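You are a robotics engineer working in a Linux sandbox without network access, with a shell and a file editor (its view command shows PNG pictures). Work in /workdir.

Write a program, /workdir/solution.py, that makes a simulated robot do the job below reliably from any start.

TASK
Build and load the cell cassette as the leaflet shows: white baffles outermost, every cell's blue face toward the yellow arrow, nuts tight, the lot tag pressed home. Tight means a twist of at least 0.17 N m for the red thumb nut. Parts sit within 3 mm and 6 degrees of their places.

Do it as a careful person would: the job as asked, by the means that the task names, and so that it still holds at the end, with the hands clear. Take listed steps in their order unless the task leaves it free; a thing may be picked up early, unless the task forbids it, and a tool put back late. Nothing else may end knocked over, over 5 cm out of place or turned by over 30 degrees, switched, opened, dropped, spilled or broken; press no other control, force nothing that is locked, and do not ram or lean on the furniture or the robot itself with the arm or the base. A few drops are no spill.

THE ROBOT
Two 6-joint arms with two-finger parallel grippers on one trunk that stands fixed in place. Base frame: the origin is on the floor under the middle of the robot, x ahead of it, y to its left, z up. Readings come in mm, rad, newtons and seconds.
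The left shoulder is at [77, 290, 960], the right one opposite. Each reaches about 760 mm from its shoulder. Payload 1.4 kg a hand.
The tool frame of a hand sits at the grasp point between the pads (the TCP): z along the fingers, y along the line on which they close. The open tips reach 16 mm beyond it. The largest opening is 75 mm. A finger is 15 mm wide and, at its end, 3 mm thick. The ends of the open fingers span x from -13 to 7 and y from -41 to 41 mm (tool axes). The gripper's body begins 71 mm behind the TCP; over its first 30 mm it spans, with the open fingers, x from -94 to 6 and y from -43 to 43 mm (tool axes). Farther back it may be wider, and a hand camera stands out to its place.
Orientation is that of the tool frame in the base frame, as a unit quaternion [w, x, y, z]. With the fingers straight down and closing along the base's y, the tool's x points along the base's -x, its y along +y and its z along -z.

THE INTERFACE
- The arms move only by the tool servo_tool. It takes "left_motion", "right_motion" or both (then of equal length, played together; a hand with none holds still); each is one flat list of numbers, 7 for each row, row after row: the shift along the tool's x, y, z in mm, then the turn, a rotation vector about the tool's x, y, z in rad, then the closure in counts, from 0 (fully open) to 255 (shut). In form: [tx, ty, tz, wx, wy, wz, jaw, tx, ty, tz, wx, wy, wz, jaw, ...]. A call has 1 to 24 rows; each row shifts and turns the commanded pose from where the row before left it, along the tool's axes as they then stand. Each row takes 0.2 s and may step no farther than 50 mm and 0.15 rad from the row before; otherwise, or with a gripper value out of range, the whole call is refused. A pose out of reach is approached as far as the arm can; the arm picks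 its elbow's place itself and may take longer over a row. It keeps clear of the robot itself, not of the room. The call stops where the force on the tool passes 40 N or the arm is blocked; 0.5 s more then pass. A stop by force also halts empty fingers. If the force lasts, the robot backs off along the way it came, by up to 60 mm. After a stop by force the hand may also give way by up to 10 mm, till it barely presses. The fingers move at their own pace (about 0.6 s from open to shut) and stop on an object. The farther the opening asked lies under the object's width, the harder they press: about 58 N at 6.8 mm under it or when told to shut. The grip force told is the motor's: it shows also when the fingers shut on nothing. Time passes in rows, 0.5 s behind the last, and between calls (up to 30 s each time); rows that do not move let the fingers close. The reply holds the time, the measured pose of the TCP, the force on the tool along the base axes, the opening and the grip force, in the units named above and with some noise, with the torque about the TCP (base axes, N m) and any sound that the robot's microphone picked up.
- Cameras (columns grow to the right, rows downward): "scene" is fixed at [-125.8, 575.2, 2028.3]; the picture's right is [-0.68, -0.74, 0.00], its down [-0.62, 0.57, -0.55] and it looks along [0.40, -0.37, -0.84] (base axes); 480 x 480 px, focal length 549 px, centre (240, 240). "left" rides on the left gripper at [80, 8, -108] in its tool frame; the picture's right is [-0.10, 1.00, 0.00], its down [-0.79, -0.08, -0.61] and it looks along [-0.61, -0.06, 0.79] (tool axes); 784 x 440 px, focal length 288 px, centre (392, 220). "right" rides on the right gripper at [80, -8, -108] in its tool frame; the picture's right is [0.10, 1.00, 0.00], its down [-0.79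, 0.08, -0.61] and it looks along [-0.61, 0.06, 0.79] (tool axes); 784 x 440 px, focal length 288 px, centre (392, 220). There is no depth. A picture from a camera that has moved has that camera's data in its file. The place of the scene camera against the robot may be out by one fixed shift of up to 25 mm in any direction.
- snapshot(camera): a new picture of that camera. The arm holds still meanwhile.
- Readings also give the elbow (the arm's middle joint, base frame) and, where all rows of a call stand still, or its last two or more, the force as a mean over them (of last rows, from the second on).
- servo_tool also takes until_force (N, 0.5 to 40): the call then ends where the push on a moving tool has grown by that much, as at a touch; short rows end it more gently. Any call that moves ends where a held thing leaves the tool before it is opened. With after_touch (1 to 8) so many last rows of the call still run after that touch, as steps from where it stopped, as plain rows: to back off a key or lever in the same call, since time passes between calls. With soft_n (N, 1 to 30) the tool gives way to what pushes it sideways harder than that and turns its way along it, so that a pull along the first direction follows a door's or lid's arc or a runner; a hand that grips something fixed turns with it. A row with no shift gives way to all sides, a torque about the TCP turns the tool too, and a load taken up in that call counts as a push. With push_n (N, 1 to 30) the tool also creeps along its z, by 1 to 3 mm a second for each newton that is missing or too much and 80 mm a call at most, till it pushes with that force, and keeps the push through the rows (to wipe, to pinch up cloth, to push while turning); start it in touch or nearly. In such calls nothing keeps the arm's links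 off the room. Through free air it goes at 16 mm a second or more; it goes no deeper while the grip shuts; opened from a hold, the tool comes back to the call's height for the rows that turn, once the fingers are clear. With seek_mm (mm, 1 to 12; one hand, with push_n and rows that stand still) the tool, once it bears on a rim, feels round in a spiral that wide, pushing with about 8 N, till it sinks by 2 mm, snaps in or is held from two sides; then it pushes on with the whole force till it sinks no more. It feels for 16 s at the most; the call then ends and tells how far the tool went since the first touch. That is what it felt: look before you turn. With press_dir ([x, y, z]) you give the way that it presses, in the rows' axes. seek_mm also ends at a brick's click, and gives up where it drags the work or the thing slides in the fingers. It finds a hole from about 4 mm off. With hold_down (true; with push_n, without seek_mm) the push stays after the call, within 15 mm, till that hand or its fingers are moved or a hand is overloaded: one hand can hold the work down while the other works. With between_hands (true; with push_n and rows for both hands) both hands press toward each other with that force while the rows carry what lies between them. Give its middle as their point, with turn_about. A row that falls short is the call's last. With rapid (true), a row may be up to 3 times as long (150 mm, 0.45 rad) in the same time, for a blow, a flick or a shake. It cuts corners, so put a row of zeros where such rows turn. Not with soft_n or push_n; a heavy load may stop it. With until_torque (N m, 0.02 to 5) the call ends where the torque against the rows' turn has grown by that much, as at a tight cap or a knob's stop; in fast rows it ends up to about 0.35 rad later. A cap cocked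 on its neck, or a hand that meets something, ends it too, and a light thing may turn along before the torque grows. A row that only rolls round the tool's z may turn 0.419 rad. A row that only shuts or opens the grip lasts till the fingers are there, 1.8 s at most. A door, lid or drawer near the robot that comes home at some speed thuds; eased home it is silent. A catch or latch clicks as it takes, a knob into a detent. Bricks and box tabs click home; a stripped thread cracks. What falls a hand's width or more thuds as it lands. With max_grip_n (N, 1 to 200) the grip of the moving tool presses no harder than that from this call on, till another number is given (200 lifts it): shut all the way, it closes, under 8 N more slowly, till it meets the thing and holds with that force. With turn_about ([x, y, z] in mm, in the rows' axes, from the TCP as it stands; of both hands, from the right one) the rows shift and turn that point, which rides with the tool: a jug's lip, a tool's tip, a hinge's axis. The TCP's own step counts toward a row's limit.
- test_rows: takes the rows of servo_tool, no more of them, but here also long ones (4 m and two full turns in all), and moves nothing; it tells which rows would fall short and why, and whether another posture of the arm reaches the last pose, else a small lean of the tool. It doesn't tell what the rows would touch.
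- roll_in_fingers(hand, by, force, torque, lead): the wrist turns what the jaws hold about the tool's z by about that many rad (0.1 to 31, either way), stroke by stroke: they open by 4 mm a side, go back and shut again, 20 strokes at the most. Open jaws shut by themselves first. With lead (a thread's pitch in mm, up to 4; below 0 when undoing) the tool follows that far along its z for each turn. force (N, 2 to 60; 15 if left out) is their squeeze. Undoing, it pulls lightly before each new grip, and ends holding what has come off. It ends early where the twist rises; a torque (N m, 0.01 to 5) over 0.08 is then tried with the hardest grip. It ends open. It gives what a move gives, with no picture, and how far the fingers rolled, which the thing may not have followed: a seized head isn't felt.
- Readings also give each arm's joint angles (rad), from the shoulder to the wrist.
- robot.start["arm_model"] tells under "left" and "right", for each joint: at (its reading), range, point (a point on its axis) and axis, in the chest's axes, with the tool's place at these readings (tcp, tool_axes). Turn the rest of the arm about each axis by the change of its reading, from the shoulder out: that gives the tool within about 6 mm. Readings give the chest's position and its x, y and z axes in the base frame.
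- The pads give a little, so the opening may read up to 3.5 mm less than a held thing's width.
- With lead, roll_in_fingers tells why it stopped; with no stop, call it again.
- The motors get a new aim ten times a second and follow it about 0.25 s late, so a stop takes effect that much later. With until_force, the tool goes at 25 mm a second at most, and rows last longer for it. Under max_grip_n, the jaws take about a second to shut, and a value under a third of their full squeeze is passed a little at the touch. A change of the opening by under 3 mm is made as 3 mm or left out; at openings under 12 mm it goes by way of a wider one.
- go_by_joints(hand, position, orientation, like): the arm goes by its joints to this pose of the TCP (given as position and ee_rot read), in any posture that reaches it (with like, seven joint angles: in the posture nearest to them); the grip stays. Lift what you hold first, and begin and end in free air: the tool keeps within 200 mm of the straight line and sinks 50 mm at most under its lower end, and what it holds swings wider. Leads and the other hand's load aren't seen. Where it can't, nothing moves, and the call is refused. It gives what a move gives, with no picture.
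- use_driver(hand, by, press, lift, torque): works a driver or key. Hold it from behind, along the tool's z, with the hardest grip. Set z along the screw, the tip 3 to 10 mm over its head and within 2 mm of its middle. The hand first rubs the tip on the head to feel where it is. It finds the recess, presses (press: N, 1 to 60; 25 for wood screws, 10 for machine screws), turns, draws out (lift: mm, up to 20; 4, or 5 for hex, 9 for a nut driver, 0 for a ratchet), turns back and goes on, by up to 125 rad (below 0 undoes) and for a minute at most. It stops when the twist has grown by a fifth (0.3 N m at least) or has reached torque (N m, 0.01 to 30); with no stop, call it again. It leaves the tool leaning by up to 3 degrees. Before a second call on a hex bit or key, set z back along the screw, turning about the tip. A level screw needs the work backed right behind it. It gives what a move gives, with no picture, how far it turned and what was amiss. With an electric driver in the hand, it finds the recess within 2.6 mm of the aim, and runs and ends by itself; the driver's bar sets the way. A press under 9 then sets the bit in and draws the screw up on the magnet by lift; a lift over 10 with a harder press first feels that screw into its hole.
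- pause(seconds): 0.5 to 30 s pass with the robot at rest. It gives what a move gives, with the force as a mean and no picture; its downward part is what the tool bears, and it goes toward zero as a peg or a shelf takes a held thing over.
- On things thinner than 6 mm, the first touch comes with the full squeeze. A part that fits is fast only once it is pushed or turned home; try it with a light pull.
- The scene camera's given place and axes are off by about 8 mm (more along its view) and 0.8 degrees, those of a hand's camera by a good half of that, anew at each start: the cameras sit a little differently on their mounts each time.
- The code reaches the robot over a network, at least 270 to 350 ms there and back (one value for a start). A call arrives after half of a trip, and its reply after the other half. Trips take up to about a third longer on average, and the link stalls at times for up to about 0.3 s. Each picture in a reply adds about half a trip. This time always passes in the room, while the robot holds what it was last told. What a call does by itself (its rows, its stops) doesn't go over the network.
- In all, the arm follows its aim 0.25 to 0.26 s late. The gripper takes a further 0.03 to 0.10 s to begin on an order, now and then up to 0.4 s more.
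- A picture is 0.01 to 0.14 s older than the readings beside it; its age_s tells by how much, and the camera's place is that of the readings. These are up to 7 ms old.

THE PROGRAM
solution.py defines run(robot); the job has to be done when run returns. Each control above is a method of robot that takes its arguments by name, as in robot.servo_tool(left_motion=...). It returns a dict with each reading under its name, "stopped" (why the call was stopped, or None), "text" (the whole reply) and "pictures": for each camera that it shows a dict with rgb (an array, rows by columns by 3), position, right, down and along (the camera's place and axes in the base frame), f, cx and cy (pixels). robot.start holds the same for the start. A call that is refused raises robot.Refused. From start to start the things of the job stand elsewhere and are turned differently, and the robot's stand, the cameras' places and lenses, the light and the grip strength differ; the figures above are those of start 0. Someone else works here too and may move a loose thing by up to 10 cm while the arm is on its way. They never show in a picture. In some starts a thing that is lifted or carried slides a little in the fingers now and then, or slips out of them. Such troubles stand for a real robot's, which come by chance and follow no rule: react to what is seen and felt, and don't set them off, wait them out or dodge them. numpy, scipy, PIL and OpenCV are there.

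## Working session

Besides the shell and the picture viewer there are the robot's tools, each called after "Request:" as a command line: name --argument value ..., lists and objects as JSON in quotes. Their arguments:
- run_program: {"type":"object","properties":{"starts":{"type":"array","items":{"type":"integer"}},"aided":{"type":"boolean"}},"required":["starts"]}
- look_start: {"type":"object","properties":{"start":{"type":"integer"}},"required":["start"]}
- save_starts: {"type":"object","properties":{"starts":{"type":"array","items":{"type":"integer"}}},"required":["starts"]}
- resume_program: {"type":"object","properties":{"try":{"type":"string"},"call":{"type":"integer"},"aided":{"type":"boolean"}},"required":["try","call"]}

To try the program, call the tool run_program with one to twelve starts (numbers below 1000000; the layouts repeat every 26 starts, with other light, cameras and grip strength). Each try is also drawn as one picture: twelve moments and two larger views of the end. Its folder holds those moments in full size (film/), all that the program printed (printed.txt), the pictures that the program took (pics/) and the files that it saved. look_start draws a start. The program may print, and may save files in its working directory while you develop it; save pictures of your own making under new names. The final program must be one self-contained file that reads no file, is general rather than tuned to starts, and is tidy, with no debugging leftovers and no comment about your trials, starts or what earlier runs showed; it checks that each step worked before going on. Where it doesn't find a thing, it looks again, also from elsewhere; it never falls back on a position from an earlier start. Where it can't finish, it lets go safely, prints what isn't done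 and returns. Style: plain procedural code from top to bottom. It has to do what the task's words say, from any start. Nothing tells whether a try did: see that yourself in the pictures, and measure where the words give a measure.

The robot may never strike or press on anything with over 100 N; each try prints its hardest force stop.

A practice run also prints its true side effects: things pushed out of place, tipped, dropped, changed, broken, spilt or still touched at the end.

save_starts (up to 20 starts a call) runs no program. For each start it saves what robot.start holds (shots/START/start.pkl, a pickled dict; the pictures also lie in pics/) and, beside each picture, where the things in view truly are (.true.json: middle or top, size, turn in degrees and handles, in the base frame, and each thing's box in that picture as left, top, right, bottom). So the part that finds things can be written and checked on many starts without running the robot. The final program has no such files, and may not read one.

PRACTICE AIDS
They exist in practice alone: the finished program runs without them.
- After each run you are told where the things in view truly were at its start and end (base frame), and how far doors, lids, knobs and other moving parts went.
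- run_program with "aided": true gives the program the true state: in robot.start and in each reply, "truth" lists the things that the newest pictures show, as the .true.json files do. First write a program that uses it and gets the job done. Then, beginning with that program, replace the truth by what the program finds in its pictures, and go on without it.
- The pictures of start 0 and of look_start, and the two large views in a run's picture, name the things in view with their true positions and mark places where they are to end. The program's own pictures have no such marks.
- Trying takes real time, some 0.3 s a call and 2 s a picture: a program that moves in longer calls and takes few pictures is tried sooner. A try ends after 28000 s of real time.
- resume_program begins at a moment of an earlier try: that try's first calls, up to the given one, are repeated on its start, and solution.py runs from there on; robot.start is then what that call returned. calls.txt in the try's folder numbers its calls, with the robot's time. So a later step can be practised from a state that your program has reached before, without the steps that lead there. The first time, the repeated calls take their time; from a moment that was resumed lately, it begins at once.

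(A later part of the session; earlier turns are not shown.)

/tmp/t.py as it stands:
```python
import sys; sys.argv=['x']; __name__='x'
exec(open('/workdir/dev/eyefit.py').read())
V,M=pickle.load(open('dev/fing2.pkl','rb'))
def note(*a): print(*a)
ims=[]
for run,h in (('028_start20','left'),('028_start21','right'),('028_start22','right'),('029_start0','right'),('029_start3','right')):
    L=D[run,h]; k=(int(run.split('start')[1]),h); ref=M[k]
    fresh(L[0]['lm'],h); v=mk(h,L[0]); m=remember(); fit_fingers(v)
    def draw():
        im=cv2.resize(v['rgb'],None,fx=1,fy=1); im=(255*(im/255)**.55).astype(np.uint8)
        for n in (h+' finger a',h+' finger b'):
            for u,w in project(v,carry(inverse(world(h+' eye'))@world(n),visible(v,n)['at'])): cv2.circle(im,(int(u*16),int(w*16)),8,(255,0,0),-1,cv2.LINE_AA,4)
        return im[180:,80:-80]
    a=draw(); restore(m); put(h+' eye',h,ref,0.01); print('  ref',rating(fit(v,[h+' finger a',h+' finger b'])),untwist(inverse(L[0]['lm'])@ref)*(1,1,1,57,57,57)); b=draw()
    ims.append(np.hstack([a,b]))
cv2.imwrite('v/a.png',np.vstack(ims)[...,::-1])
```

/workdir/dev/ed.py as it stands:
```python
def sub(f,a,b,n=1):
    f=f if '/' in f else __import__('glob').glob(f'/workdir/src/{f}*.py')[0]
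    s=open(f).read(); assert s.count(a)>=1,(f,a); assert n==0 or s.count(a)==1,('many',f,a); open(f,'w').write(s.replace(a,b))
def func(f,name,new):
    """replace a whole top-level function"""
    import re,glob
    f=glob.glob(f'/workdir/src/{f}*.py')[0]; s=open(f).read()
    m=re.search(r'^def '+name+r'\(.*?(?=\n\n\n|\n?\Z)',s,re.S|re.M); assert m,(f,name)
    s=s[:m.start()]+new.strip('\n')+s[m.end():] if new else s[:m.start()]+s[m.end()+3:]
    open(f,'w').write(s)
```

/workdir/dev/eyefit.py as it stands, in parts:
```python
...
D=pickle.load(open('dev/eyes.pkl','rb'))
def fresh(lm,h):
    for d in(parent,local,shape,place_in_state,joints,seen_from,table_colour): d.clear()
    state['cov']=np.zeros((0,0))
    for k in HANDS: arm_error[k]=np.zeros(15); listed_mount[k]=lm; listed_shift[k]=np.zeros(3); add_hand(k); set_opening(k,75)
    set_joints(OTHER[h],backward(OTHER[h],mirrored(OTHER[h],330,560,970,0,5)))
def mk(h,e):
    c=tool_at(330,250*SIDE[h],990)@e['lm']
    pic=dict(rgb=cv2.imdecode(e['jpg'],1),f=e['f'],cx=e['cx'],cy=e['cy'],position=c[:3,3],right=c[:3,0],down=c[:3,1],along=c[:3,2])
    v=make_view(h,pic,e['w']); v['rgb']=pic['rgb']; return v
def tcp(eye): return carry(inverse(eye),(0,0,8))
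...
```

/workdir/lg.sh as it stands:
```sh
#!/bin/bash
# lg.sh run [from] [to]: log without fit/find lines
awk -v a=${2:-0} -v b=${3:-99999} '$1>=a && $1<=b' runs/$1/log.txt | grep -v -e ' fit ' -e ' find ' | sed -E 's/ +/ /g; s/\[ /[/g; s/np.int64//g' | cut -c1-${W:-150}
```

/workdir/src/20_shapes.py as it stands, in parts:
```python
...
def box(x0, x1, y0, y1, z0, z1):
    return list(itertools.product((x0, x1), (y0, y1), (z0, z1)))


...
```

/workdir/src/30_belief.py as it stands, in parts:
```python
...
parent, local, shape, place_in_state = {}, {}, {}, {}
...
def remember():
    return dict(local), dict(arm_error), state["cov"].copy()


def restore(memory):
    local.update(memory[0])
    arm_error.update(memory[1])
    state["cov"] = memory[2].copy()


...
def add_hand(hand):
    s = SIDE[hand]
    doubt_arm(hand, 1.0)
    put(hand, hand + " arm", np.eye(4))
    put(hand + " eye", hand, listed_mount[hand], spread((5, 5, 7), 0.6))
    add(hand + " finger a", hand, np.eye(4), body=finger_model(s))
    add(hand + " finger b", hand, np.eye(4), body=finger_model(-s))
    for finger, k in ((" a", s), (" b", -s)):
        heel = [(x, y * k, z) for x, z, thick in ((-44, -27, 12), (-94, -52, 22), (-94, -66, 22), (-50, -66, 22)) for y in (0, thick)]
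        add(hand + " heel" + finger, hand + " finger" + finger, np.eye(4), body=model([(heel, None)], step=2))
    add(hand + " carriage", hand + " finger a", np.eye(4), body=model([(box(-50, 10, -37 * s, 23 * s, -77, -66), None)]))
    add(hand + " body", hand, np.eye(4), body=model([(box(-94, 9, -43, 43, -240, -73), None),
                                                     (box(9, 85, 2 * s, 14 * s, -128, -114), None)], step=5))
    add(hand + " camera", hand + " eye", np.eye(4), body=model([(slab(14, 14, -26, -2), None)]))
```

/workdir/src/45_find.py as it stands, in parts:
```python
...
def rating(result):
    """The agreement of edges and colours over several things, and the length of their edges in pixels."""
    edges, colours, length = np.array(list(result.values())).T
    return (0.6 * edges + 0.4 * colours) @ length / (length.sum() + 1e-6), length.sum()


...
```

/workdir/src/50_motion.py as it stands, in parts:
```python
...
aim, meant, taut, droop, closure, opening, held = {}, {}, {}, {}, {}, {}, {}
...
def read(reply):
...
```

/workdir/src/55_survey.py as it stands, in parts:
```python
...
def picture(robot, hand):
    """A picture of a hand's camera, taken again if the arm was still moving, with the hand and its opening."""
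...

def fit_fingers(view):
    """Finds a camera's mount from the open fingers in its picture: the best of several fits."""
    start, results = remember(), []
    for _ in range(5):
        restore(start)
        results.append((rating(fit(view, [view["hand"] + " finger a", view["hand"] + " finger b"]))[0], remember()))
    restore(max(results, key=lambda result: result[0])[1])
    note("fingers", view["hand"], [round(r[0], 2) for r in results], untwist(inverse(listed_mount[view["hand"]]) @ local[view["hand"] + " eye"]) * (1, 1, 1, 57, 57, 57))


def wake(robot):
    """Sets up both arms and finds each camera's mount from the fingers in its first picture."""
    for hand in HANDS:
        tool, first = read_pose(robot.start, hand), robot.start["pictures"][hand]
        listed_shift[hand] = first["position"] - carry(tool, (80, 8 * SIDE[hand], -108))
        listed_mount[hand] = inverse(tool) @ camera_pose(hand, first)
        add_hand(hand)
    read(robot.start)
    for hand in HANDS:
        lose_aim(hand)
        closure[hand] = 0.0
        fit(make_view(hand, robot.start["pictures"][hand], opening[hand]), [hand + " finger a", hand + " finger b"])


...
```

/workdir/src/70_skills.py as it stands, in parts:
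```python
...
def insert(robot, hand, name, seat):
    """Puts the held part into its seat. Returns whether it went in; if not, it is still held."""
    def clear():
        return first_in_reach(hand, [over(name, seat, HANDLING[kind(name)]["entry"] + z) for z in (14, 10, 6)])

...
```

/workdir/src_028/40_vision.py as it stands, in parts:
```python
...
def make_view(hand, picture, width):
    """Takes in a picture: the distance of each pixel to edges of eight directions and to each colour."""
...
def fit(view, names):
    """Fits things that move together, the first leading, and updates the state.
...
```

```bash
cd /workdir && export OMP_NUM_THREADS=1 OPENBLAS_NUM_THREADS=1 && python - <<'EOF'
import sys; sys.path.insert(0,'/workdir/dev')
from ed import *
sub('30','box(9, 85, 2 * s, 14 * s, -128, -114)','box(9, 62, 2 * s, 14 * s, -132, -120)')
EOF
python /tmp/t.py
```

```text
fingers left [np.float64(0.85), np.float64(0.86), np.float64(0.85), np.float64(0.85), np.float64(0.86)] [-2.4  4.3 -5.4 -0.   0.2 -0. ]
  ref (np.float64(0.8567773855391879), np.float64(711.5504859322364)) [-3.2  4.4 -5.5  0.   0.4 -0.2]
fingers right [np.float64(0.82), np.float64(0.82), np.float64(0.82), np.float64(0.82), np.float64(0.82)] [-0.5  0.1 10.9  0.3 -0.2 -0.1]
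  ref (np.float64(0.72240739646526), np.float64(838.3977760782557)) [-2.4  0.8  8.2  0.1  0.7 -0.2]
fingers right [np.float64(0.85), np.float64(0.85), np.float64(0.84), np.float64(0.84), np.float64(0.85)] [ 0.4  1.6 -8.   0.5  0.1 -0.3]
  ref (np.float64(0.8427663589602004), np.float64(700.2363072979999)) [-0.   1.5 -8.1  0.4  0.2 -0.3]
fingers right [np.float64(0.85), np.float64(0.84), np.float64(0.85), np.float64(0.84), np.float64(0.85)] [ 3.2  0.3  7.5  0.1 -0.1 -0.2]
  ref (np.float64(0.7378785034495554), np.float64(803.165409579017)) [ 1.   1.4  4.3  0.1  1.  -0.2]
fingers right [np.float64(0.83), np.float64(0.83), np.float64(0.83), np.float64(0.83), np.float64(0.83)] [ -3.2   1.8 -12.3  -0.2   0.1   0.1]
  ref (np.float64(0.5752020102122906), np.float64(718.2690373223468)) [-4.5  1.8 -4.9  0.1  1.1 -0.5]
```

View /workdir/v/a.png

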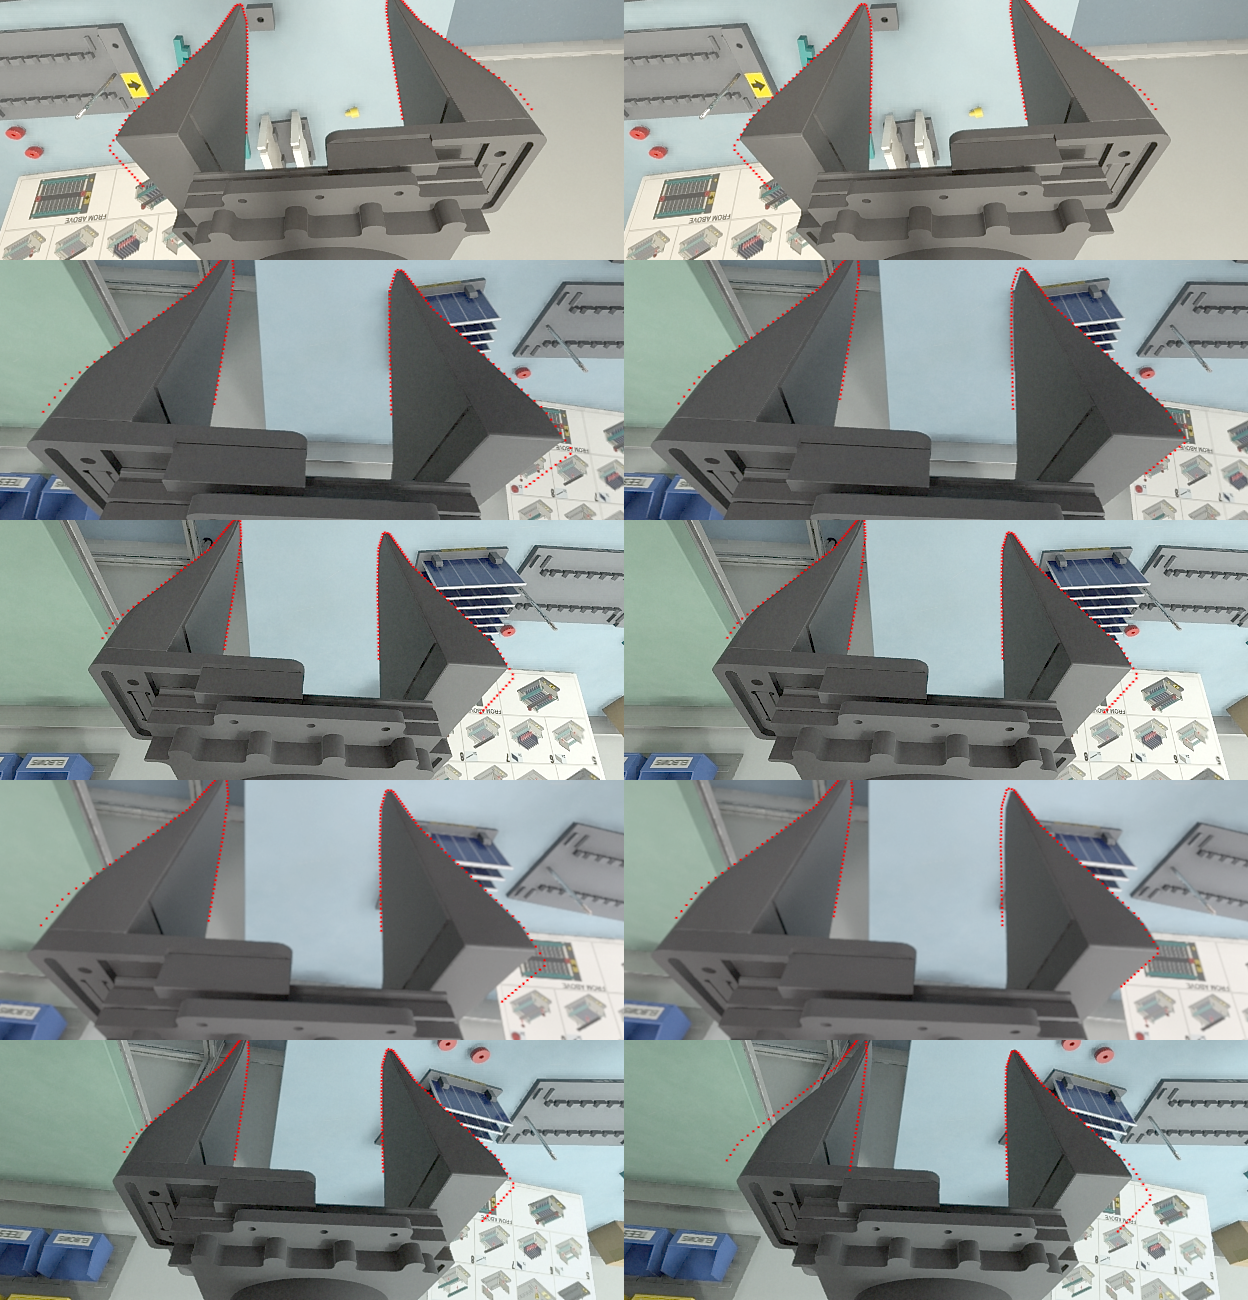

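```bash
cd /workdir && export OMP_NUM_THREADS=1 OPENBLAS_NUM_THREADS=1 && cat > dev/waketest.py <<'EOF'
import sys; A=sys.argv; sys.argv=['x']; __name__='x'
exec(open('/workdir/dev/eyefit.py').read())
Q=[]
def note(*a): Q.append(a[2])
for (run,h),L in list(D.items())[int(A[1])::2]:
    fresh(L[0]['lm'],h); row=[]; m0=remember(); Q.clear()
    seq=[L[0]]+[e for c in (1,3,2) for e in [x for x in L if x['cl']==c][:1]]
    for e in seq:
        restore(m0); v=mk(h,e); fit_fingers(v); row.append(tcp(local[h+' eye']))
    print(run,h,[e['w'] for e in seq],*[r-row[0] for r in row[1:]],np.array(Q[0])*100,flush=True)
EOF
(python dev/waketest.py 0 > /tmp/w0.txt 2>&1 &) ; python dev/waketest.py 1 > /tmp/w1.txt 2>&1; sleep 3; cat /tmp/w0.txt /tmp/w1.txt
```

```text
028_start1 left [75.0, 16.9, 31.0] [ 0.1 -1.   3.4] [ 0.  -0.   0.3] [83. 85. 83. 83. 84.]
028_start11 left [75.0, 16.9, 38.0, 31.0] [ 0.1  0.  -0.4] [0.1 0.1 0.1] [0.1 0.1 0.1] [84. 84. 84. 84. 84.]
028_start13 left [75.0, 39.0, 31.0] [ 0.1 -0.2  0.7] [ 0.  -0.3  0.7] [89. 89. 89. 90. 89.]
028_start14 left [75.0, 35.8, 31.9] [ 0.  -0.1  0.7] [ 0.  -0.1 -0. ] [86. 86. 87. 86. 86.]
028_start20 left [75.0, 17.0, 38.0, 31.0] [ 0.1 -0.3  1.5] [0.1 0.1 0.1] [0.1 0.  0.2] [86. 86. 85. 85. 85.]
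028_start21 left [75.0, 36.0, 31.0] [-0.  -0.1  0.4] [ 0.  -0.1  0.2] [85. 85. 85. 85. 85.]
028_start22 left [75.0, 36.0, 30.9] [0.1 0.  0.2] [ 0.   0.2 -1. ] [90. 89. 90. 90. 90.]
028_start23 left [75.0, 36.0, 30.9] [0.  0.  0.5] [-0.   0.  -0.2] [87. 87. 86. 87. 87.]
028_start24 left [75.0, 36.0, 31.0] [ 0.   0.2 -0.1] [ 0.1  0.1 -0. ] [82. 82. 82. 82. 82.]
028_start25 left [75.0, 17.1, 31.1] [ 0.2  0.3 -2.3] [ 0.1  0.1 -0.2] [83. 84. 83. 83. 83.]
028_start5 left [75.0, 14.0, 35.7, 30.9] [-0.  -0.5  2.1] [ 0.  -0.1  0.4] [ 0.   0.  -0.2] [84. 87. 84. 85. 84.]
028_start8 left [75.0, 36.0, 23.6] [ 0.  -0.   0.5] [-0.  -0.8  3.8] [88. 86. 85. 85. 86.]
029_start0 left [75.0, 14.0, 35.8, 26.0] [0.  0.  1.9] [0.1 0.1 0.7] [ 0.1  0.2 -0.2] [83. 83. 83. 83. 83.]
029_start1 left [75.0, 38.6, 26.0] [0.  0.1 0.5] [ 0.  -0.   0.4] [83. 83. 85. 83. 84.]
029_start11 left [75.0, 35.9, 26.0] [ 0.1  0.2 -0.1] [ 0.1  0.2 -0.4] [84. 85. 84. 84. 84.]
029_start14 left [75.0, 39.4, 25.9] [ 0.  -0.   0.2] [ 0.  -0.1 -0. ] [86. 86. 86. 84. 85.]
028_start1 right [75.0, 16.9, 35.7, 31.9] [-0.  -0.   0.1] [ 0.  -0.2 -0. ] [-0.  -0.1 -0.3] [84. 84. 84. 84. 84.]
028_start11 right [75.0, 16.5, 39.0, 31.9] [-0.  -0.1  0.4] [-0.   0.2  0.1] [-0.  -0.  -0.1] [76. 76. 76. 76. 76.]
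028_start13 right [75.0, 39.5, 31.0] [ 0.  -0.1  0.3] [ 0.  -0.2  0.5] [84. 84. 84. 84. 84.]
028_start14 right [75.0, 17.0, 38.9, 31.0] [ 0.1 -0.7  2.6] [ 0.   0.  -0.3] [ 0.  -0.   0.1] [84. 84. 83. 85. 84.]
028_start20 right [75.0, 16.6, 39.0, 23.5] [ 0.  -0.3  1. ] [ 0.1  0.1 -0.3] [ 0.1 -0.2  0.3] [86. 86. 87. 86. 86.]
028_start21 right [75.0, 39.1] [-0.  -0.   0.1] [82. 82. 82. 82. 82.]
028_start22 right [75.0] [85. 85. 84. 85. 84.]
028_start23 right [75.0, 17.0] [-0.1  0.1 -1.7] [84. 83. 85. 84. 85.]
028_start24 right [75.0, 16.9] [-0.1 -0.3  0.2] [86. 86. 86. 86. 85.]
028_start25 right [75.0, 17.1] [-0.   0.   0.6] [83. 83. 82. 83. 84.]
028_start5 right [75.0, 16.9, 39.1] [-0.1 -0.1 -0.2] [-0.1 -0.1  0.1] [84. 83. 85. 84. 84.]
028_start8 right [75.0, 30.9] [-0.  -0.1  0.1] [82. 82. 82. 82. 82.]
029_start0 right [75.0, 39.0] [-0.   0.1 -0.5] [84. 85. 86. 84. 86.]
029_start1 right [75.0, 35.9] [ 0.  -0.1 -0. ] [84. 85. 84. 85. 85.]
029_start11 right [75.0, 39.0, 26.2] [-0.1  0.2 -0. ] [-0.   0.2 -0.7] [77. 76. 77. 76. 77.]
029_start14 right [75.0, 36.0] [ 0.  -0.1  0.2] [84. 84. 83. 84. 84.]
029_start20 right [75.0, 39.0] [ 0.1  0.2 -0.9] [86. 86. 86. 86. 86.]
029_start23 right [75.0, 39.1] [-0.  -0.2  0.6] [85. 85. 85. 83. 84.]
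029_start24 right [75.0] [86. 86. 86. 87. 86.]
029_start3 right [75.0, 39.1] [-0.1  0.  -0. ] [84. 84. 83. 83. 83.]
```

```bash
cd /workdir && export OMP_NUM_THREADS=1 OPENBLAS_NUM_THREADS=1 && python - <<'EOF'
import sys; sys.path.insert(0,'/workdir/dev')
from ed import *
func('55','fit_fingers','''def fit_fingers(view):
    """Finds a camera's mount from the open fingers in its picture: the best of several fits."""
    start, results = remember(), []
    for _ in range(4):
        restore(start)
        results.append((rating(fit(view, [view["hand"] + " finger a", view["hand"] + " finger b"]))[0], remember()))
    restore(max(results, key=lambda result: result[0])[1])
    note("fingers", view["hand"], [round(float(r[0]), 2) for r in results])
''')
sub('55','''fit(make_view(hand, robot.start["pictures"][hand], opening[hand]), [hand + " finger a", hand + " finger b"])''','''fit_fingers(make_view(hand, robot.start["pictures"][hand], opening[hand]))''')
sub('55','''Sets up both arms and finds each camera's mount from the fingers in its first picture.''','''Sets up both arms and their cameras.''')
EOF
for r in runs/029_*; do echo $r; grep -E "TIGHTEN|stroke|RAMP [0-9]" $r/log.txt | awk '/TIGHTEN/{printf "\n  %s %s %s n=%s lean=%s: ",$4,$5,$6,$7,$8} /stroke/{printf "%d ",$NF*100} /RAMP/{printf "[%s:%d,%d]",$4,$6,$8*100}'; echo; done | cut -c1-620
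```

```text
runs/029_start0

  nut 1 right n=29 lean=10.0: 5 2 3 2 7 5 6 5 4 4 9 4 2 0 4 3 2 1 23 [200:1,0][200:1,-1][200:2,6][200:3,3][300:5,4][300:6,2][300:8,8][300:9,5][400:11,2][400:13,2][400:15,1][400:17,2][400:2,5][400:4,0][400:6,3][400:8,4][500:11,7][500:14,5][500:17,3][500:20,1][600:23,7][600:26,6][600:30,2][600:33,6][600:3,1][600:7,6][600:10,2][600:13,6][750:17,8][750:21,3][750:26,4][750:30,6][900:35,5][900:40,4][900:45,10][900:50,7][1000:5,8][1000:10,10][1000:15,16][1000:20,18][1300:26,28][1300:32,34][1300:37,39][1300:42,40][1600:48,50][1600:54,54][1600:60,64][1600:66,66]
  nut 2 left n=29 lean=0.0: 600 600 500 [200:0,2][200:1,-1][200:2,0][200:2,4][300:4,2][300:5,-2][300:6,5][300:8,2][400:10,5][400:11,7][400:13,2][400:15,1][400:1,4][400:3,6][400:4,1][400:6,3][500:8,4][500:11,2][500:13,3][500:15,1][600:18,5][600:22,2][600:25,4][600:28,3][600:3,7][600:6,2][600:9,5][600:12,3][750:16,4][750:19,6][750:24,4][750:28,1][900:33,4][900:39,7][900:44,5][900:49,3][1000:5,7][1000:10,4][1000:16,4][1000:21,4][1300:29,5][1300:37,4][1300:45,5][1300:52,5][1600:62,3][1600:72,6][1600:82,5][1600:92,3]
runs/029_start1

  nut 1 right n=29 lean=0.0: 5 3 3 3 6 3 5 6 1 0 4 2 1 4 4 6 7 12 13 [200:0,6][200:0,8][200:1,14][200:1,12][300:2,9][300:2,6][300:3,14][300:4,13][400:5,14][400:6,13][400:7,18][400:8,17][400:1,16][400:2,14][400:3,17][400:4,15][500:6,12][500:8,14][500:9,14][500:11,21][600:13,20][600:14,19][600:16,25][600:18,23][600:1,22][600:3,23][600:4,23][600:5,30][750:7,33][750:10,35][750:12,26][750:14,28][900:18,22][900:23,15][900:26,21][900:29,31][1000:3,45][1000:6,41][1000:9,41][1000:12,46][1300:16,44][1300:22,39][1300:28,21][1300:34,17][1600:42,39][1600:48,48][1600:56,34][1600:64,24]
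  nut 2 left n=29 lean=0.0: 700 700 0 [200:0,11][200:0,12][200:0,12][200:0,17][300:0,21][300:1,18][300:1,21][300:1,19][400:2,19][400:2,24][400:3,27][400:3,25][400:0,28][400:1,21][400:1,24][400:2,24][500:3,35][500:3,33][500:4,27][500:5,28][600:6,35][600:7,35][600:8,33][600:9,37][600:2,12][600:4,17][600:6,24][600:8,31][750:9,40][750:11,41][750:13,46][750:14,36][900:17,44][900:19,48][900:21,48][900:24,47][1000:3,33][1000:7,28][1000:12,18][1000:17,20][1300:22,43][1300:26,52][1300:31,44][1300:37,36][1600:45,23][1600:54,31][1600:60,49][1600:68,38]
runs/029_start11

  nut 2 right n=29 lean=0.0: 5 2 2 5 5 3 3 5 6 3 6 4 2 6 2 3 2 1 14 [200:0,15][200:0,6][200:0,11][200:1,11][300:1,9][300:2,6][300:2,8][300:3,19][400:4,8][400:5,17][400:7,17][400:7,17][400:1,12][400:2,18][400:2,18][400:3,20][500:4,18][500:6,17][500:7,21][500:8,22][600:9,22][600:11,26][600:13,23][600:14,24][600:1,26][600:2,30][600:3,32][600:4,33][750:6,39][750:8,33][750:10,34][750:12,39][900:14,37][900:17,40][900:20,31][900:24,27][1000:3,44][1000:5,42][1000:8,47][1000:10,53][1300:14,56][1300:17,54][1300:21,56][1300:25,50][1600:32,46][1600:39,31][1600:47,30][1600:53,55]
runs/029_start14

  nut 2 right n=29 lean=10.0: 3 4 4 2 6 5 5 6 2 3 0 6 1 4 6 4 0 15 [200:0,10][200:0,6][200:1,5][200:2,-1][300:3,0][300:4,4][300:5,8][300:6,7][400:8,10][400:10,10][400:11,9][400:12,16][400:1,19][400:1,19][400:2,24][400:3,23][500:4,19][500:6,23][500:7,28][500:8,28][600:9,25][600:11,31][600:12,28][600:13,34][600:1,35][600:2,31][600:3,34][600:4,34][750:6,39][750:8,47][750:9,40][750:11,38][900:13,44][900:15,46][900:17,49][900:19,53][1000:3,40][1000:7,31][1000:11,25][1000:15,27][1300:19,50][1300:23,56][1300:27,63][1300:30,62][1600:36,53][1600:43,44][1600:51,26][1600:58,26]
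  nut 1 left n=16 lean=38.0: 4 6 6 4 7 2 5 0 8 6 0 6 2 6 3 2 5 3 4 8 2 2 5 0 7 7 6 6 3 14 [200:0,5][200:0,1][200:0,5][200:0,14][300:0,10][300:0,6][300:1,10][300:1,20][400:1,15][400:2,17][400:3,19][400:3,22][400:0,10][400:0,18][400:0,16][400:0,16][500:1,17][500:1,17][500:2,12][500:2,15][600:3,24][600:3,20][600:4,19][600:4,22][600:0,14][600:1,18][600:1,19][600:2,16][750:3,23][750:4,26][750:5,23][750:6,24][900:7,34][900:9,26][900:11,30][900:12,34][1000:2,37][1000:4,30][1000:5,37][1000:7,43][1300:10,38][1300:13,47][1300:16,50][1300:19,53][1600:24,51][1600:28,63][1600:32,53][1600:37,44]
runs/029_start20

  nut 2 right n=29 lean=10.0: 2 3 6 3 3 7 5 8 4 7 7 5 8 1 3 1 2 2 3 4 -1 4 2 0 5 2 -3 4 3 2 0 0 
runs/029_start23

  nut 2 left n=29 lean=10.0: 4 5 2 5 5 8 -1 3 0 6 6 5 3 3 2 2 3 6 5 8 5 13 [200:0,11][200:0,5][200:0,8][200:0,9][300:1,9][300:2,7][300:2,6][300:3,8][400:4,9][400:5,6][400:7,4][400:8,9][400:1,17][400:2,15][400:3,19][400:4,17][500:5,15][500:6,20][500:8,23][500:9,21][600:11,25][600:12,24][600:14,28][600:15,24][600:1,31][600:2,31][600:3,28][600:4,30][750:6,35][750:8,37][750:9,36][750:11,33][900:13,42][900:15,41][900:17,45][900:19,47][1000:3,32][1000:7,21][1000:11,20][1000:16,10][1300:22,13][1300:28,14][1300:33,19][1300:39,20][1600:47,25][1600:55,24][1600:62,26][1600:70,26]
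  nut 1 right n=27 lean=20.0: 1 4 5 5 10 6 2 5 3 2 2 0 2 4 6 2 4 5 -1 10 2 4 14 [200:0,5][200:1,10][200:1,12][200:1,7][300:2,7][300:2,10][300:3,4][300:3,10][400:4,5][400:5,7][400:7,11][400:8,12][400:1,13][400:3,9][400:4,14][400:5,7][500:6,22][500:7,18][500:8,14][500:9,12][600:10,20][600:11,28][600:11,32][600:12,34][600:1,22][600:2,23][600:4,24][600:5,30][750:7,23][750:10,13][750:12,13][750:14,10][900:18,17][900:21,19][900:24,16][900:28,13][1000:4,22][1000:7,20][1000:10,33][1000:11,62][1300:13,83][1300:14,87][1300:15,87][1300:16,89][1600:20,72][1600:24,70][1600:27,77][1600:30,72]
runs/029_start24

runs/029_start3

  nut 2 left n=29 lean=0.0: -3 12 3 3 6 3 3 7 4 6 5 0 5 4 3 7 -1 5 5 14 [200:0,12][200:1,7][200:1,7][200:2,6][300:2,12][300:3,10][300:3,12][300:4,12][400:5,12][400:6,14][400:7,7][400:8,13][400:1,18][400:1,13][400:2,19][400:3,17][500:4,16][500:6,19][500:7,23][500:8,23][600:10,28][600:11,27][600:12,24][600:14,28][600:1,26][600:2,21][600:3,23][600:4,30][750:6,37][750:8,35][750:9,34][750:11,41][900:13,40][900:15,47][900:19,19][900:23,20][1000:2,43][1000:5,43][1000:9,32][1000:13,25][1300:19,19][1300:25,24][1300:31,26][1300:37,26][1600:45,28][1600:54,30][1600:62,22][1600:69,27]
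```

```bash
cd /workdir && for r in runs/02[4-9]_*; do n=$(grep -c "in hand" $r/log.txt 2>/dev/null); s=$(grep -E "slipped|leaves|left the|lost" $r/log.txt 2>/dev/null | cut -c1-110 | tr '\n' ';'); echo "$r picks=$n $s"; done | cut -c1-420
```

```text
runs/024_start6 picks=1 35 91.6 TEXT servo_tool stopped in row 16 (left hand): the held thing left the tool; the commanded pose is now;35 95.4 TROUBLE stopped in row 16 (left hand): the held thing left the tool; the commanded pose is now the mea;
runs/024_start7 picks=3 
runs/025_start0 picks=0 
runs/026_start0 picks=8 
runs/026_start4 picks=12 
runs/026_start6 picks=2 
runs/026_start7 picks=11 
runs/027_start0 picks=7 479 1098.5 TEXT servo_tool stopped in row 6 (left hand): the held thing left the tool; the commanded pose is n;479 1100.9 TROUBLE stopped in row 6 (left hand): the held thing left the tool; the commanded pose is now the m;493 1134.6 TEXT servo_tool stopped in row 5 (left hand): the held thing left the tool; the commanded pose is n;493 1136.5 TROUBLE stopped in row 5 (left hand): the held thing
runs/027_start1 picks=12 646 1504.7 TEXT servo_tool stopped in row 21 (right hand): the held thing left the tool; the commanded pose is;646 1510.7 TROUBLE stopped in row 21 (right hand): the held thing left the tool; the commanded pose is now the;LookupError: stopped in row 21 (right hand): the held thing left the tool; the commanded pose is now the measu;
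runs/027_start15 picks=2 
runs/027_start16 picks=3 64 230.9 TEXT servo_tool heard: thud | stopped in row 12 (left hand): the held thing left the tool; the comman;64 235.7 TROUBLE stopped in row 12 (left hand): the held thing left the tool; the commanded pose is now the me;
runs/027_start17 picks=2 
runs/027_start18 picks=16 
runs/027_start19 picks=1 65 181.0 TEXT servo_tool stopped in row 4 (left hand): the held thing left the tool; the commanded pose is now;65 185.3 TROUBLE stopped in row 4 (left hand): the held thing left the tool; the commanded pose is now the mea;
runs/027_start2 picks=2 
runs/027_start3 picks=8 
runs/027_start4 picks=6 
runs/027_start6 picks=5 
runs/027_start7 picks=2 
runs/028_start1 picks=19 1059 2276.2 TEXT servo_tool stopped in row 19 (right hand): the held thing left the tool; the commanded pose i;
runs/028_start11 picks=21 
runs/028_start13 picks=7 
runs/028_start14 picks=22 
runs/028_start20 picks=20 884 1880.8 TEXT servo_tool stopped in row 19 (right hand): the held thing left the tool; the commanded pose is;919 1982.3 TEXT servo_tool stopped in row 11 (right hand): the held thing left the tool; the commanded pose is;940 2039.9 TEXT servo_tool stopped in row 5 (right hand): the held thing left the tool; the commanded pose is ;940 2041.8 TROUBLE stopped in row 5 (right hand): the held th
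runs/028_start21 picks=9 
runs/028_start22 picks=2 
runs/028_start23 picks=17 982 2094.0 TEXT servo_tool stopped in row 12 (left hand): the held thing left the tool; the commanded pose is ;
runs/028_start24 picks=18 887 1922.8 TEXT servo_tool stopped in row 23 (left hand): the held thing left the tool; the commanded pose is ;936 1994.5 TEXT servo_tool stopped in row 17 (left hand): the held thing left the tool; the commanded pose is ;985 2064.4 TEXT servo_tool stopped in row 18 (left hand): the held thing left the tool; the commanded pose is ;1035 2138.7 TEXT servo_tool stopped in row 18 (left hand): th
runs/028_start25 picks=18 
runs/028_start5 picks=25 33 92.2 TEXT servo_tool stopped in row 14 (left hand): the held thing left the tool; the commanded pose is now;33 96.6 TROUBLE stopped in row 14 (left hand): the held thing left the tool; the commanded pose is now the mea;264 580.0 TEXT servo_tool stopped in row 6 (left hand): the held thing left the tool; the commanded pose is no;264 583.0 TROUBLE stopped in row 6 (left hand): the held thing
runs/028_start8 picks=8 
runs/029_start0 picks=6 249 547.8 TEXT servo_tool stopped in row 6 (left hand): the held thing left the tool; the commanded pose is no;249 549.9 TROUBLE stopped in row 6 (left hand): the held thing left the tool; the commanded pose is now the me;
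runs/029_start1 picks=5 
runs/029_start11 picks=7 
runs/029_start14 picks=7 
runs/029_start20 picks=4 202 480.1 TEXT servo_tool stopped in row 9 (right hand): the held thing left the tool; the commanded pose is n;252 625.5 TEXT servo_tool stopped in row 21 (right hand): the held thing left the tool; the commanded pose is ;
runs/029_start23 picks=5 
runs/029_start24 picks=2 
runs/029_start3 picks=8 
```

```bash
cd /workdir && for r in runs/024_start6 runs/027_start0 runs/027_start1 runs/027_start16 runs/027_start19 runs/028_start5 runs/029_start0 runs/029_start20; do echo "== $r"; grep -E "TRANSFER|STOPOVER|RAKE |in hand|TROUBLE|thud|SOUGHT|IN SEAT" $r/log.txt | grep -B3 -A2 "TROUBLE stopped.*left the tool" | cut -c1-130; done | head -120; grep -h "TROUBLE.*left the tool" runs/024_start6/log.txt
```

```text
== runs/024_start6
21 61.3 SOUGHT tag True
33 84.9 in hand [-2.01 -0.08  2.23  0.25  3.7  -0.18]
35 95.4 TROUBLE stopped in row 16 (left hand): the held thing left the tool; the commanded pose is now the measured one
37 100.4 SOUGHT tag False
39 105.8 SOUGHT tag False
== runs/027_start0
389 897.9 SOUGHT bar False
413 950.9 SOUGHT bar False
471 1084.4 TRANSFER comb 2 left [ 0.  66.5 54. ] [ 0.01  0.17 -0.98]
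479 1100.9 TROUBLE stopped in row 6 (left hand): the held thing left the tool; the commanded pose is now the measured one
483 1111.2 SOUGHT comb 2 True
483 1111.2 TRANSFER comb 2 left [ 0.  66.5 54. ] [ 0.01  0.17 -0.98]
493 1136.5 TROUBLE stopped in row 5 (left hand): the held thing left the tool; the commanded pose is now the measured one
497 1146.7 SOUGHT comb 2 True
497 1146.7 TRANSFER comb 2 left [ 0.  66.5 54. ] [ 0.01  0.17 -0.98]
== runs/027_start1
521 1144.6 in hand [-0.32  0.05  1.23 -0.02  0.13 -0.  ]
540 1183.3 IN SEAT nut 1 [ 0.03 -0.24  6.33] True
540 1183.3 IN SEAT nut 1 [ 0.03 -0.24  6.33] True
646 1510.7 TROUBLE stopped in row 21 (right hand): the held thing left the tool; the commanded pose is now the measured one
== runs/027_start16
53 197.6 STOPOVER bar left [559.46 171.61]
63 230.9 in hand [ 0.04  0.04 -1.05  0.01 -0.08  0.19]
64 230.9 TEXT servo_tool heard: thud | stopped in row 12 (left hand): the held thing left the tool; the commanded pose is now the 
64 235.7 TROUBLE stopped in row 12 (left hand): the held thing left the tool; the commanded pose is now the measured one
66 239.8 SOUGHT bar True
66 239.8 SOUGHT tag True
== runs/027_start19
22 87.4 SOUGHT tag True
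22 87.4 TRANSFER tag left [-141.3  -55.3   16. ] [ 0.55 -0.43 -0.72]
32 110.0 in hand [-1.77  0.03  0.17 -0.03  0.29  0.01]
65 185.3 TROUBLE stopped in row 4 (left hand): the held thing left the tool; the commanded pose is now the measured one
70 198.4 SOUGHT tag False
72 204.3 SOUGHT tag False
== runs/028_start5
22 70.7 SOUGHT tag True
22 70.7 STOPOVER tag left [334.29 548.51]
32 92.2 in hand [-0.25 -0.03 -1.45  0.03  0.36  0.08]
33 96.6 TROUBLE stopped in row 14 (left hand): the held thing left the tool; the commanded pose is now the measured one
38 108.6 SOUGHT tag True
40 113.2 SOUGHT tag False
--
253 557.1 IN SEAT comb 2 [-0.45  0.76 -0.02 -0.45  0.81 -0.56] True
253 557.1 STOPOVER comb 1 left [555.71 122.01]
263 580.0 in hand [ 0.01 -0.07  1.27  0.77  0.22 -0.19]
264 583.0 TROUBLE stopped in row 6 (left hand): the held thing left the tool; the commanded pose is now the measured one
268 589.4 SOUGHT comb 1 True
268 589.4 STOPOVER comb 1 left [441.16 345.11]
--
778 1632.5 in hand [-1.97  0.05 -0.27  0.27 -0.13  0.23]
883 1850.5 TRANSFER comb 1 left [  0.  -66.5  54. ] [ 0.17  0.04 -0.98]
892 1866.1 in hand [ 1.18  0.02  1.47 -0.04  0.12 -0.01]
893 1869.5 TROUBLE stopped in row 6 (left hand): the held thing left the tool; the commanded pose is now the measured one
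895 1871.3 SOUGHT comb 1 True
895 1871.3 TRANSFER comb 1 left [  0.  -66.5  54. ] [ 0.17  0.03 -0.98]
--
1219 2520.5 TRANSFER cell 7 right [-66.   0.  10.] [-0.04  0.17 -0.99]
1229 2542.6 in hand [ 0.01 -0.04  1.1   0.1  -0.31  0.08]
1232 2550.7 TEXT servo_tool heard: thud | stopped in row 12 (right hand): the held thing left the tool; the commanded pose is now 
1232 2554.0 TROUBLE stopped in row 12 (right hand): the held thing left the tool; the commanded pose is now the measured one
1234 2557.9 SOUGHT cell 7 False
1236 2565.7 SOUGHT cell 7 False
== runs/029_start0
237 523.8 TRANSFER bar left [ 0.  0. 76.] [ 0.17  0.05 -0.98]
239 527.5 TROUBLE bar is not where it was
240 532.4 TRANSFER bar left [ 0.  0. 76.] [ 0.17  0.05 -0.98]
249 549.9 TROUBLE stopped in row 6 (left hand): the held thing left the tool; the commanded pose is now the measured one
253 556.7 SOUGHT bar False
255 563.1 SOUGHT bar True
== runs/029_start20
35 95.4 TROUBLE stopped in row 16 (left hand): the held thing left the tool; the commanded pose is now the measured one
```

```bash
cd /workdir && cat ps.sh dev/plansim.py; grep -n "LYING" src/*.py | cut -c1-150
```

```text
#!/bin/bash
# ps.sh layouts... : plansim on two cores
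export OMP_NUM_THREADS=1 OPENBLAS_NUM_THREADS=1
for s in "$@"; do ls -d runs/*_start$s | while read d; do ls $d/cp_*survey.pkl >/dev/null 2>&1 && basename $d; done | tail -1; done | xargs -P2 -n1 timeout 400 python dev/plansim.py 2>&1 | sed -E 's/ \([-0-9, ]+\)->\([-0-9, ]+\)( \||$)/,/g; s/ by (base|rack|end plate [12]) (left|right)//g; s/aside //g; s/DRAG //g; s/\([-0-9, ]+\)->/>/g' | cut -c1-${W:-420}
"""plansim.py run ... : runs the job logic with ideal skills from a survey checkpoint"""
exec(open('/workdir/dev/st.py').read())
out=[]
def wake(r): pass
def survey(r): pass
def examine(r,n): pass
def park(r,h): pass
def recover(r): pass
def pick(r,hand,name,hold,how): put(name,hand,inverse(hold)); held[hand]=name; out.append(f'aside {name} {where0[name]}' )
def set_down(r,hand,spot): n=held.pop(hand); put(n,None,spot); out[-1]+=f'->{where(n)}'
def transfer(r,name,hand,hold,seat): put(name,'base',seat); mounted[name]=seat
def fasten(r,n): return True
def drag(robot,way,blockers,handle,hand,hold):
    name=root(handle)
    for other in blockers:
        if not stop_over(robot, other, list(footprint(name, way, 14)), False): out.append('NOPLACE '+other); raise LookupError("no place for " + other)
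    a=where(name); put(name,None,way[-1]); out.append(f'DRAG {name} {a}->{where(name)} by {handle} {hand} [{len(done)}]')
def rake(robot,name):
    for pulls in range(5):
        way=None if graspable(name) else plan_rake(name); a=where(name)
        if not way: break
        put(way[0],way[1],inverse(way[2])); held[way[1]]=way[0]; set_joints(way[1],joints_for(way[1],ABOVE@way[4]@way[2]))
        put(name,None,way[5]); out.append(f'RAKE {name} {a}->{where(name)} {way[:2]}')
    for h in list(held):
        out.append('stick'); put_away(robot,h); set_joints(h,joints_for(h,mirrored(h,330,460,970,0,5)))
    if not pulls: out.append('norake '+name)
    return pulls>0
if __name__=='__main__':
  VERB=int(os.environ.get('V',0))
  for r in sys.argv[1:]:
    cp(r,'survey'); c=np.concatenate([footprint(n,world(n)) for n in THINGS]); state['table']=c.min(0)-(0,80),c.max(0)+(0,80); out.clear(); t=time.time(); where0={n:where(n) for n in THINGS}
    try: work(None); res='OK'
    except RuntimeError as e: res='FAIL '+str(e)
    print(r,res,round(time.time()-t),'s:',' | '.join(out),flush=True)
src/45_find.py:5:LYING = {"tag": shift(z=8.5) @ turn(Y, math.pi / 2) @ shift(z=-7)}
src/45_find.py:141:    rest = LYING.get(kind(name), np.eye(4))
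src/55_survey.py:84:    back = LYING.get(kind(name), np.eye(4)) @ inverse(world(name))
src/55_survey.py:89:    return np.swapaxes(pose @ inverse(LYING.get(kind(name), np.eye(4))) @ corners.T, -1, -2)[..., :2]
src/60_plan.py:30:        found.append((inverse(LYING["tag"]) @ shift(-7 - carry(tool, TIP)[:, 0].min()) @ tool, (lean / 30) ** 2))
src/60_plan.py:57:MAKESHIFT = {"tag": [handling(24, 22, [(inverse(LYING["tag"]) @ pose, cost)
src/60_plan.py:283:    poses = poses @ LYING.get(kind(name), np.eye(4))
src/75_arrange.py:35:    lying = world(name) @ inverse(LYING.get(kind(name), np.eye(4)))
src/80_job.py:63:            put(name, None, on_table(*world(name)[:2, 3], 0) @ LYING.get(kind(name), np.eye(4)))
```

```bash
cd /workdir && W=120 ./lg.sh 028_start5 1229 1262 | grep -v "fit \|find " | head -30; ls runs/028_start5/ov_12[3-6]*; python - <<'EOF'
import cv2,glob,numpy as np
fs=sorted(glob.glob('runs/028_start5/ov_12[3-9]*'))[:4]
ims=[cv2.resize(cv2.imread(f),None,fx=.5,fy=.5,interpolation=cv2.INTER_AREA) for f in fs]
cv2.imwrite('v/a.png',np.vstack([np.hstack(ims[:2]),np.hstack(ims[2:])]))
EOF
```

```text
1229 2542.6 in hand [0.01 -0.04 1.1 0.1 -0.31 0.08]
1232 2550.7 TEXT servo_tool heard: thud | stopped in row 12 (right hand): the held thing left the tool; the commanded po
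1232 2554.0 TROUBLE stopped in row 12 (right hand): the held thing left the tool; the commanded pose is now the measured
1232 2554.0 CHECKPOINT cell 7 wall 3241 cpu 349
1234 2557.9 SOUGHT cell 7 False
1236 2565.7 SOUGHT cell 7 False
1238 2572.4 SOUGHT cell 7 False
1240 2577.7 SOUGHT cell 7 False
1242 2583.0 SOUGHT cell 7 False
1244 2588.7 SOUGHT cell 7 False
1246 2594.9 SOUGHT cell 7 False
1248 2600.4 SOUGHT cell 7 False
1250 2606.4 SOUGHT cell 7 False
1252 2611.0 SOUGHT cell 7 False
1252 2611.0 CHECKPOINT cell 7 wall 3289 cpu 369
1254 2616.7 SOUGHT cell 7 False
1256 2623.3 SOUGHT cell 7 False
1258 2630.1 SOUGHT cell 7 False
1260 2634.9 SOUGHT cell 7 False
1262 2640.1 SOUGHT cell 7 False
runs/028_start5/ov_1234.jpg
runs/028_start5/ov_1236.jpg
runs/028_start5/ov_1238.jpg
runs/028_start5/ov_1240.jpg
runs/028_start5/ov_1242.jpg
runs/028_start5/ov_1244.jpg
runs/028_start5/ov_1246.jpg
runs/028_start5/ov_1248.jpg
runs/028_start5/ov_1250.jpg
runs/028_start5/ov_1252.jpg
runs/028_start5/ov_1254.jpg
runs/028_start5/ov_1256.jpg
runs/028_start5/ov_1258.jpg
runs/028_start5/ov_1260.jpg
runs/028_start5/ov_1262.jpg
runs/028_start5/ov_1264.jpg
runs/028_start5/ov_1266.jpg
runs/028_start5/ov_1268.jpg
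```

View /workdir/v/a.png

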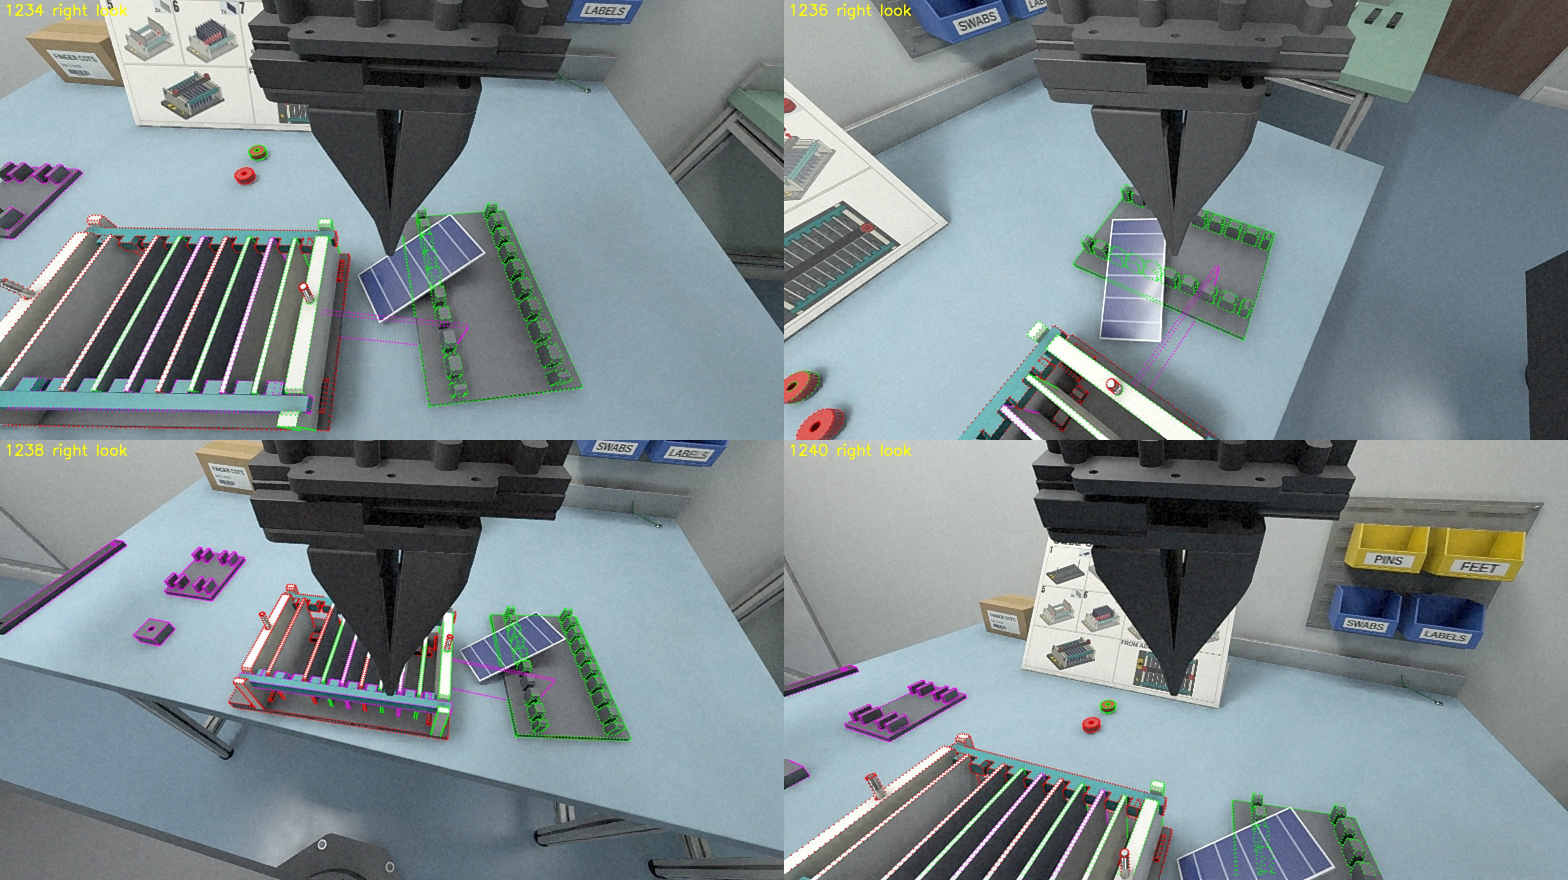

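```bash
cd /workdir && for r in runs/028_* runs/029_*; do echo "$r poor=$(grep -c 'POOR HOLD' $r/log.txt) noside=$(grep -c 'NO SIDE' $r/log.txt) tight=$(grep -c 'tight route' $r/log.txt) $(grep 'POOR HOLD' $r/log.txt | awk '{print $1":"$5$6}' | head -8 | tr '\n' ' ') $(grep TROUBLE $r/log.txt | cut -d' ' -f4-9 | sort | uniq -c | tr '\n' ';' | tr -s ' ')"; done | cut -c1-330; grep -E "SOUGHT bar|TROUBLE|TRANSFER bar|fit bar" runs/029_start0/log.txt | sed -n '1,400p' | awk '$1>215 && $1<262' | cut -c1-100 | head -50
```

```text
runs/028_start1 poor=0 noside=0 tight=8  
runs/028_start11 poor=0 noside=1 tight=5  
runs/028_start13 poor=0 noside=0 tight=0  
runs/028_start14 poor=0 noside=0 tight=2  
runs/028_start20 poor=0 noside=0 tight=4   1 cell 4 is not where it; 1 nut 1 is not where it; 9 out of reach; 1 stopped in row 5 (right hand):;
runs/028_start21 poor=0 noside=0 tight=2  
runs/028_start22 poor=1 noside=0 tight=0 96:tag   1 tag is not where it was;
runs/028_start23 poor=1 noside=1 tight=2 580:cell7  
runs/028_start24 poor=0 noside=0 tight=4  
runs/028_start25 poor=0 noside=0 tight=7   1 no grip on baffle 2; 24 out of reach; 1 stopped in row 8 (right hand):;
runs/028_start5 poor=0 noside=0 tight=6   1 nut 1 is not where it; 1 stopped in row 12 (right hand):; 1 stopped in row 14 (left hand):; 2 stopped in row 6 (left hand):;
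runs/028_start8 poor=0 noside=1 tight=0  
runs/029_start0 poor=1 noside=0 tight=0 110:bar   2 bar is not where it was; 1 stopped in row 6 (left hand):;
runs/029_start1 poor=4 noside=0 tight=0 442:nut2 448:nut2 452:nut2 456:nut2  
runs/029_start11 poor=0 noside=0 tight=0   1 comb 2 is not where it;
runs/029_start14 poor=0 noside=0 tight=1  
runs/029_start20 poor=0 noside=0 tight=2  
runs/029_start23 poor=0 noside=0 tight=0  
runs/029_start24 poor=0 noside=0 tight=0  
runs/029_start3 poor=2 noside=0 tight=0 704:nut1 844:nut1  
217 478.2   fit bar 0 0.89 446.2
218 478.2   fit bar 0 0.56 534.68
218 478.2   fit bar 1 0.68 513.88
218 478.2   fit bar 4 0.68 512.06
224 496.5   fit bar 0 0.88 441.59
228 508.4   fit bar 0 0.85 435.39
237 523.8   fit bar 0 0.69 671.23
237 523.8   fit bar 1 0.71 663.74
237 523.8   fit bar 4 0.72 680.01
237 523.8 TRANSFER bar left [ 0.  0. 76.] [ 0.17  0.05 -0.98]
239 527.5   fit bar 0 0.75 579.4
239 527.5   fit bar 1 0.77 578.51
239 527.5   fit bar 4 0.91 675.57
239 527.5 TROUBLE bar is not where it was
240 532.4 TRANSFER bar left [ 0.  0. 76.] [ 0.17  0.05 -0.98]
242 535.0   fit bar 0 0.99 583.52
246 542.7   fit bar 0 0.99 628.01
249 549.9 TROUBLE stopped in row 6 (left hand): the held thing left the tool; the commanded pose is 
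253 556.7   fit bar 0 0.28 454.58
253 556.7   fit bar 1 0.57 666.37
253 556.7   fit bar 4 0.93 695.32
253 556.7 SOUGHT bar False
255 563.1   fit bar 0 0.97 1068.64
255 563.1 SOUGHT bar True
255 563.1 TRANSFER bar left [ 0.  0. 76.] [ 0.17  0.05 -0.98]
257 570.0   fit bar 0 0.99 573.01
261 577.7   fit bar 0 0.99 637.81
```

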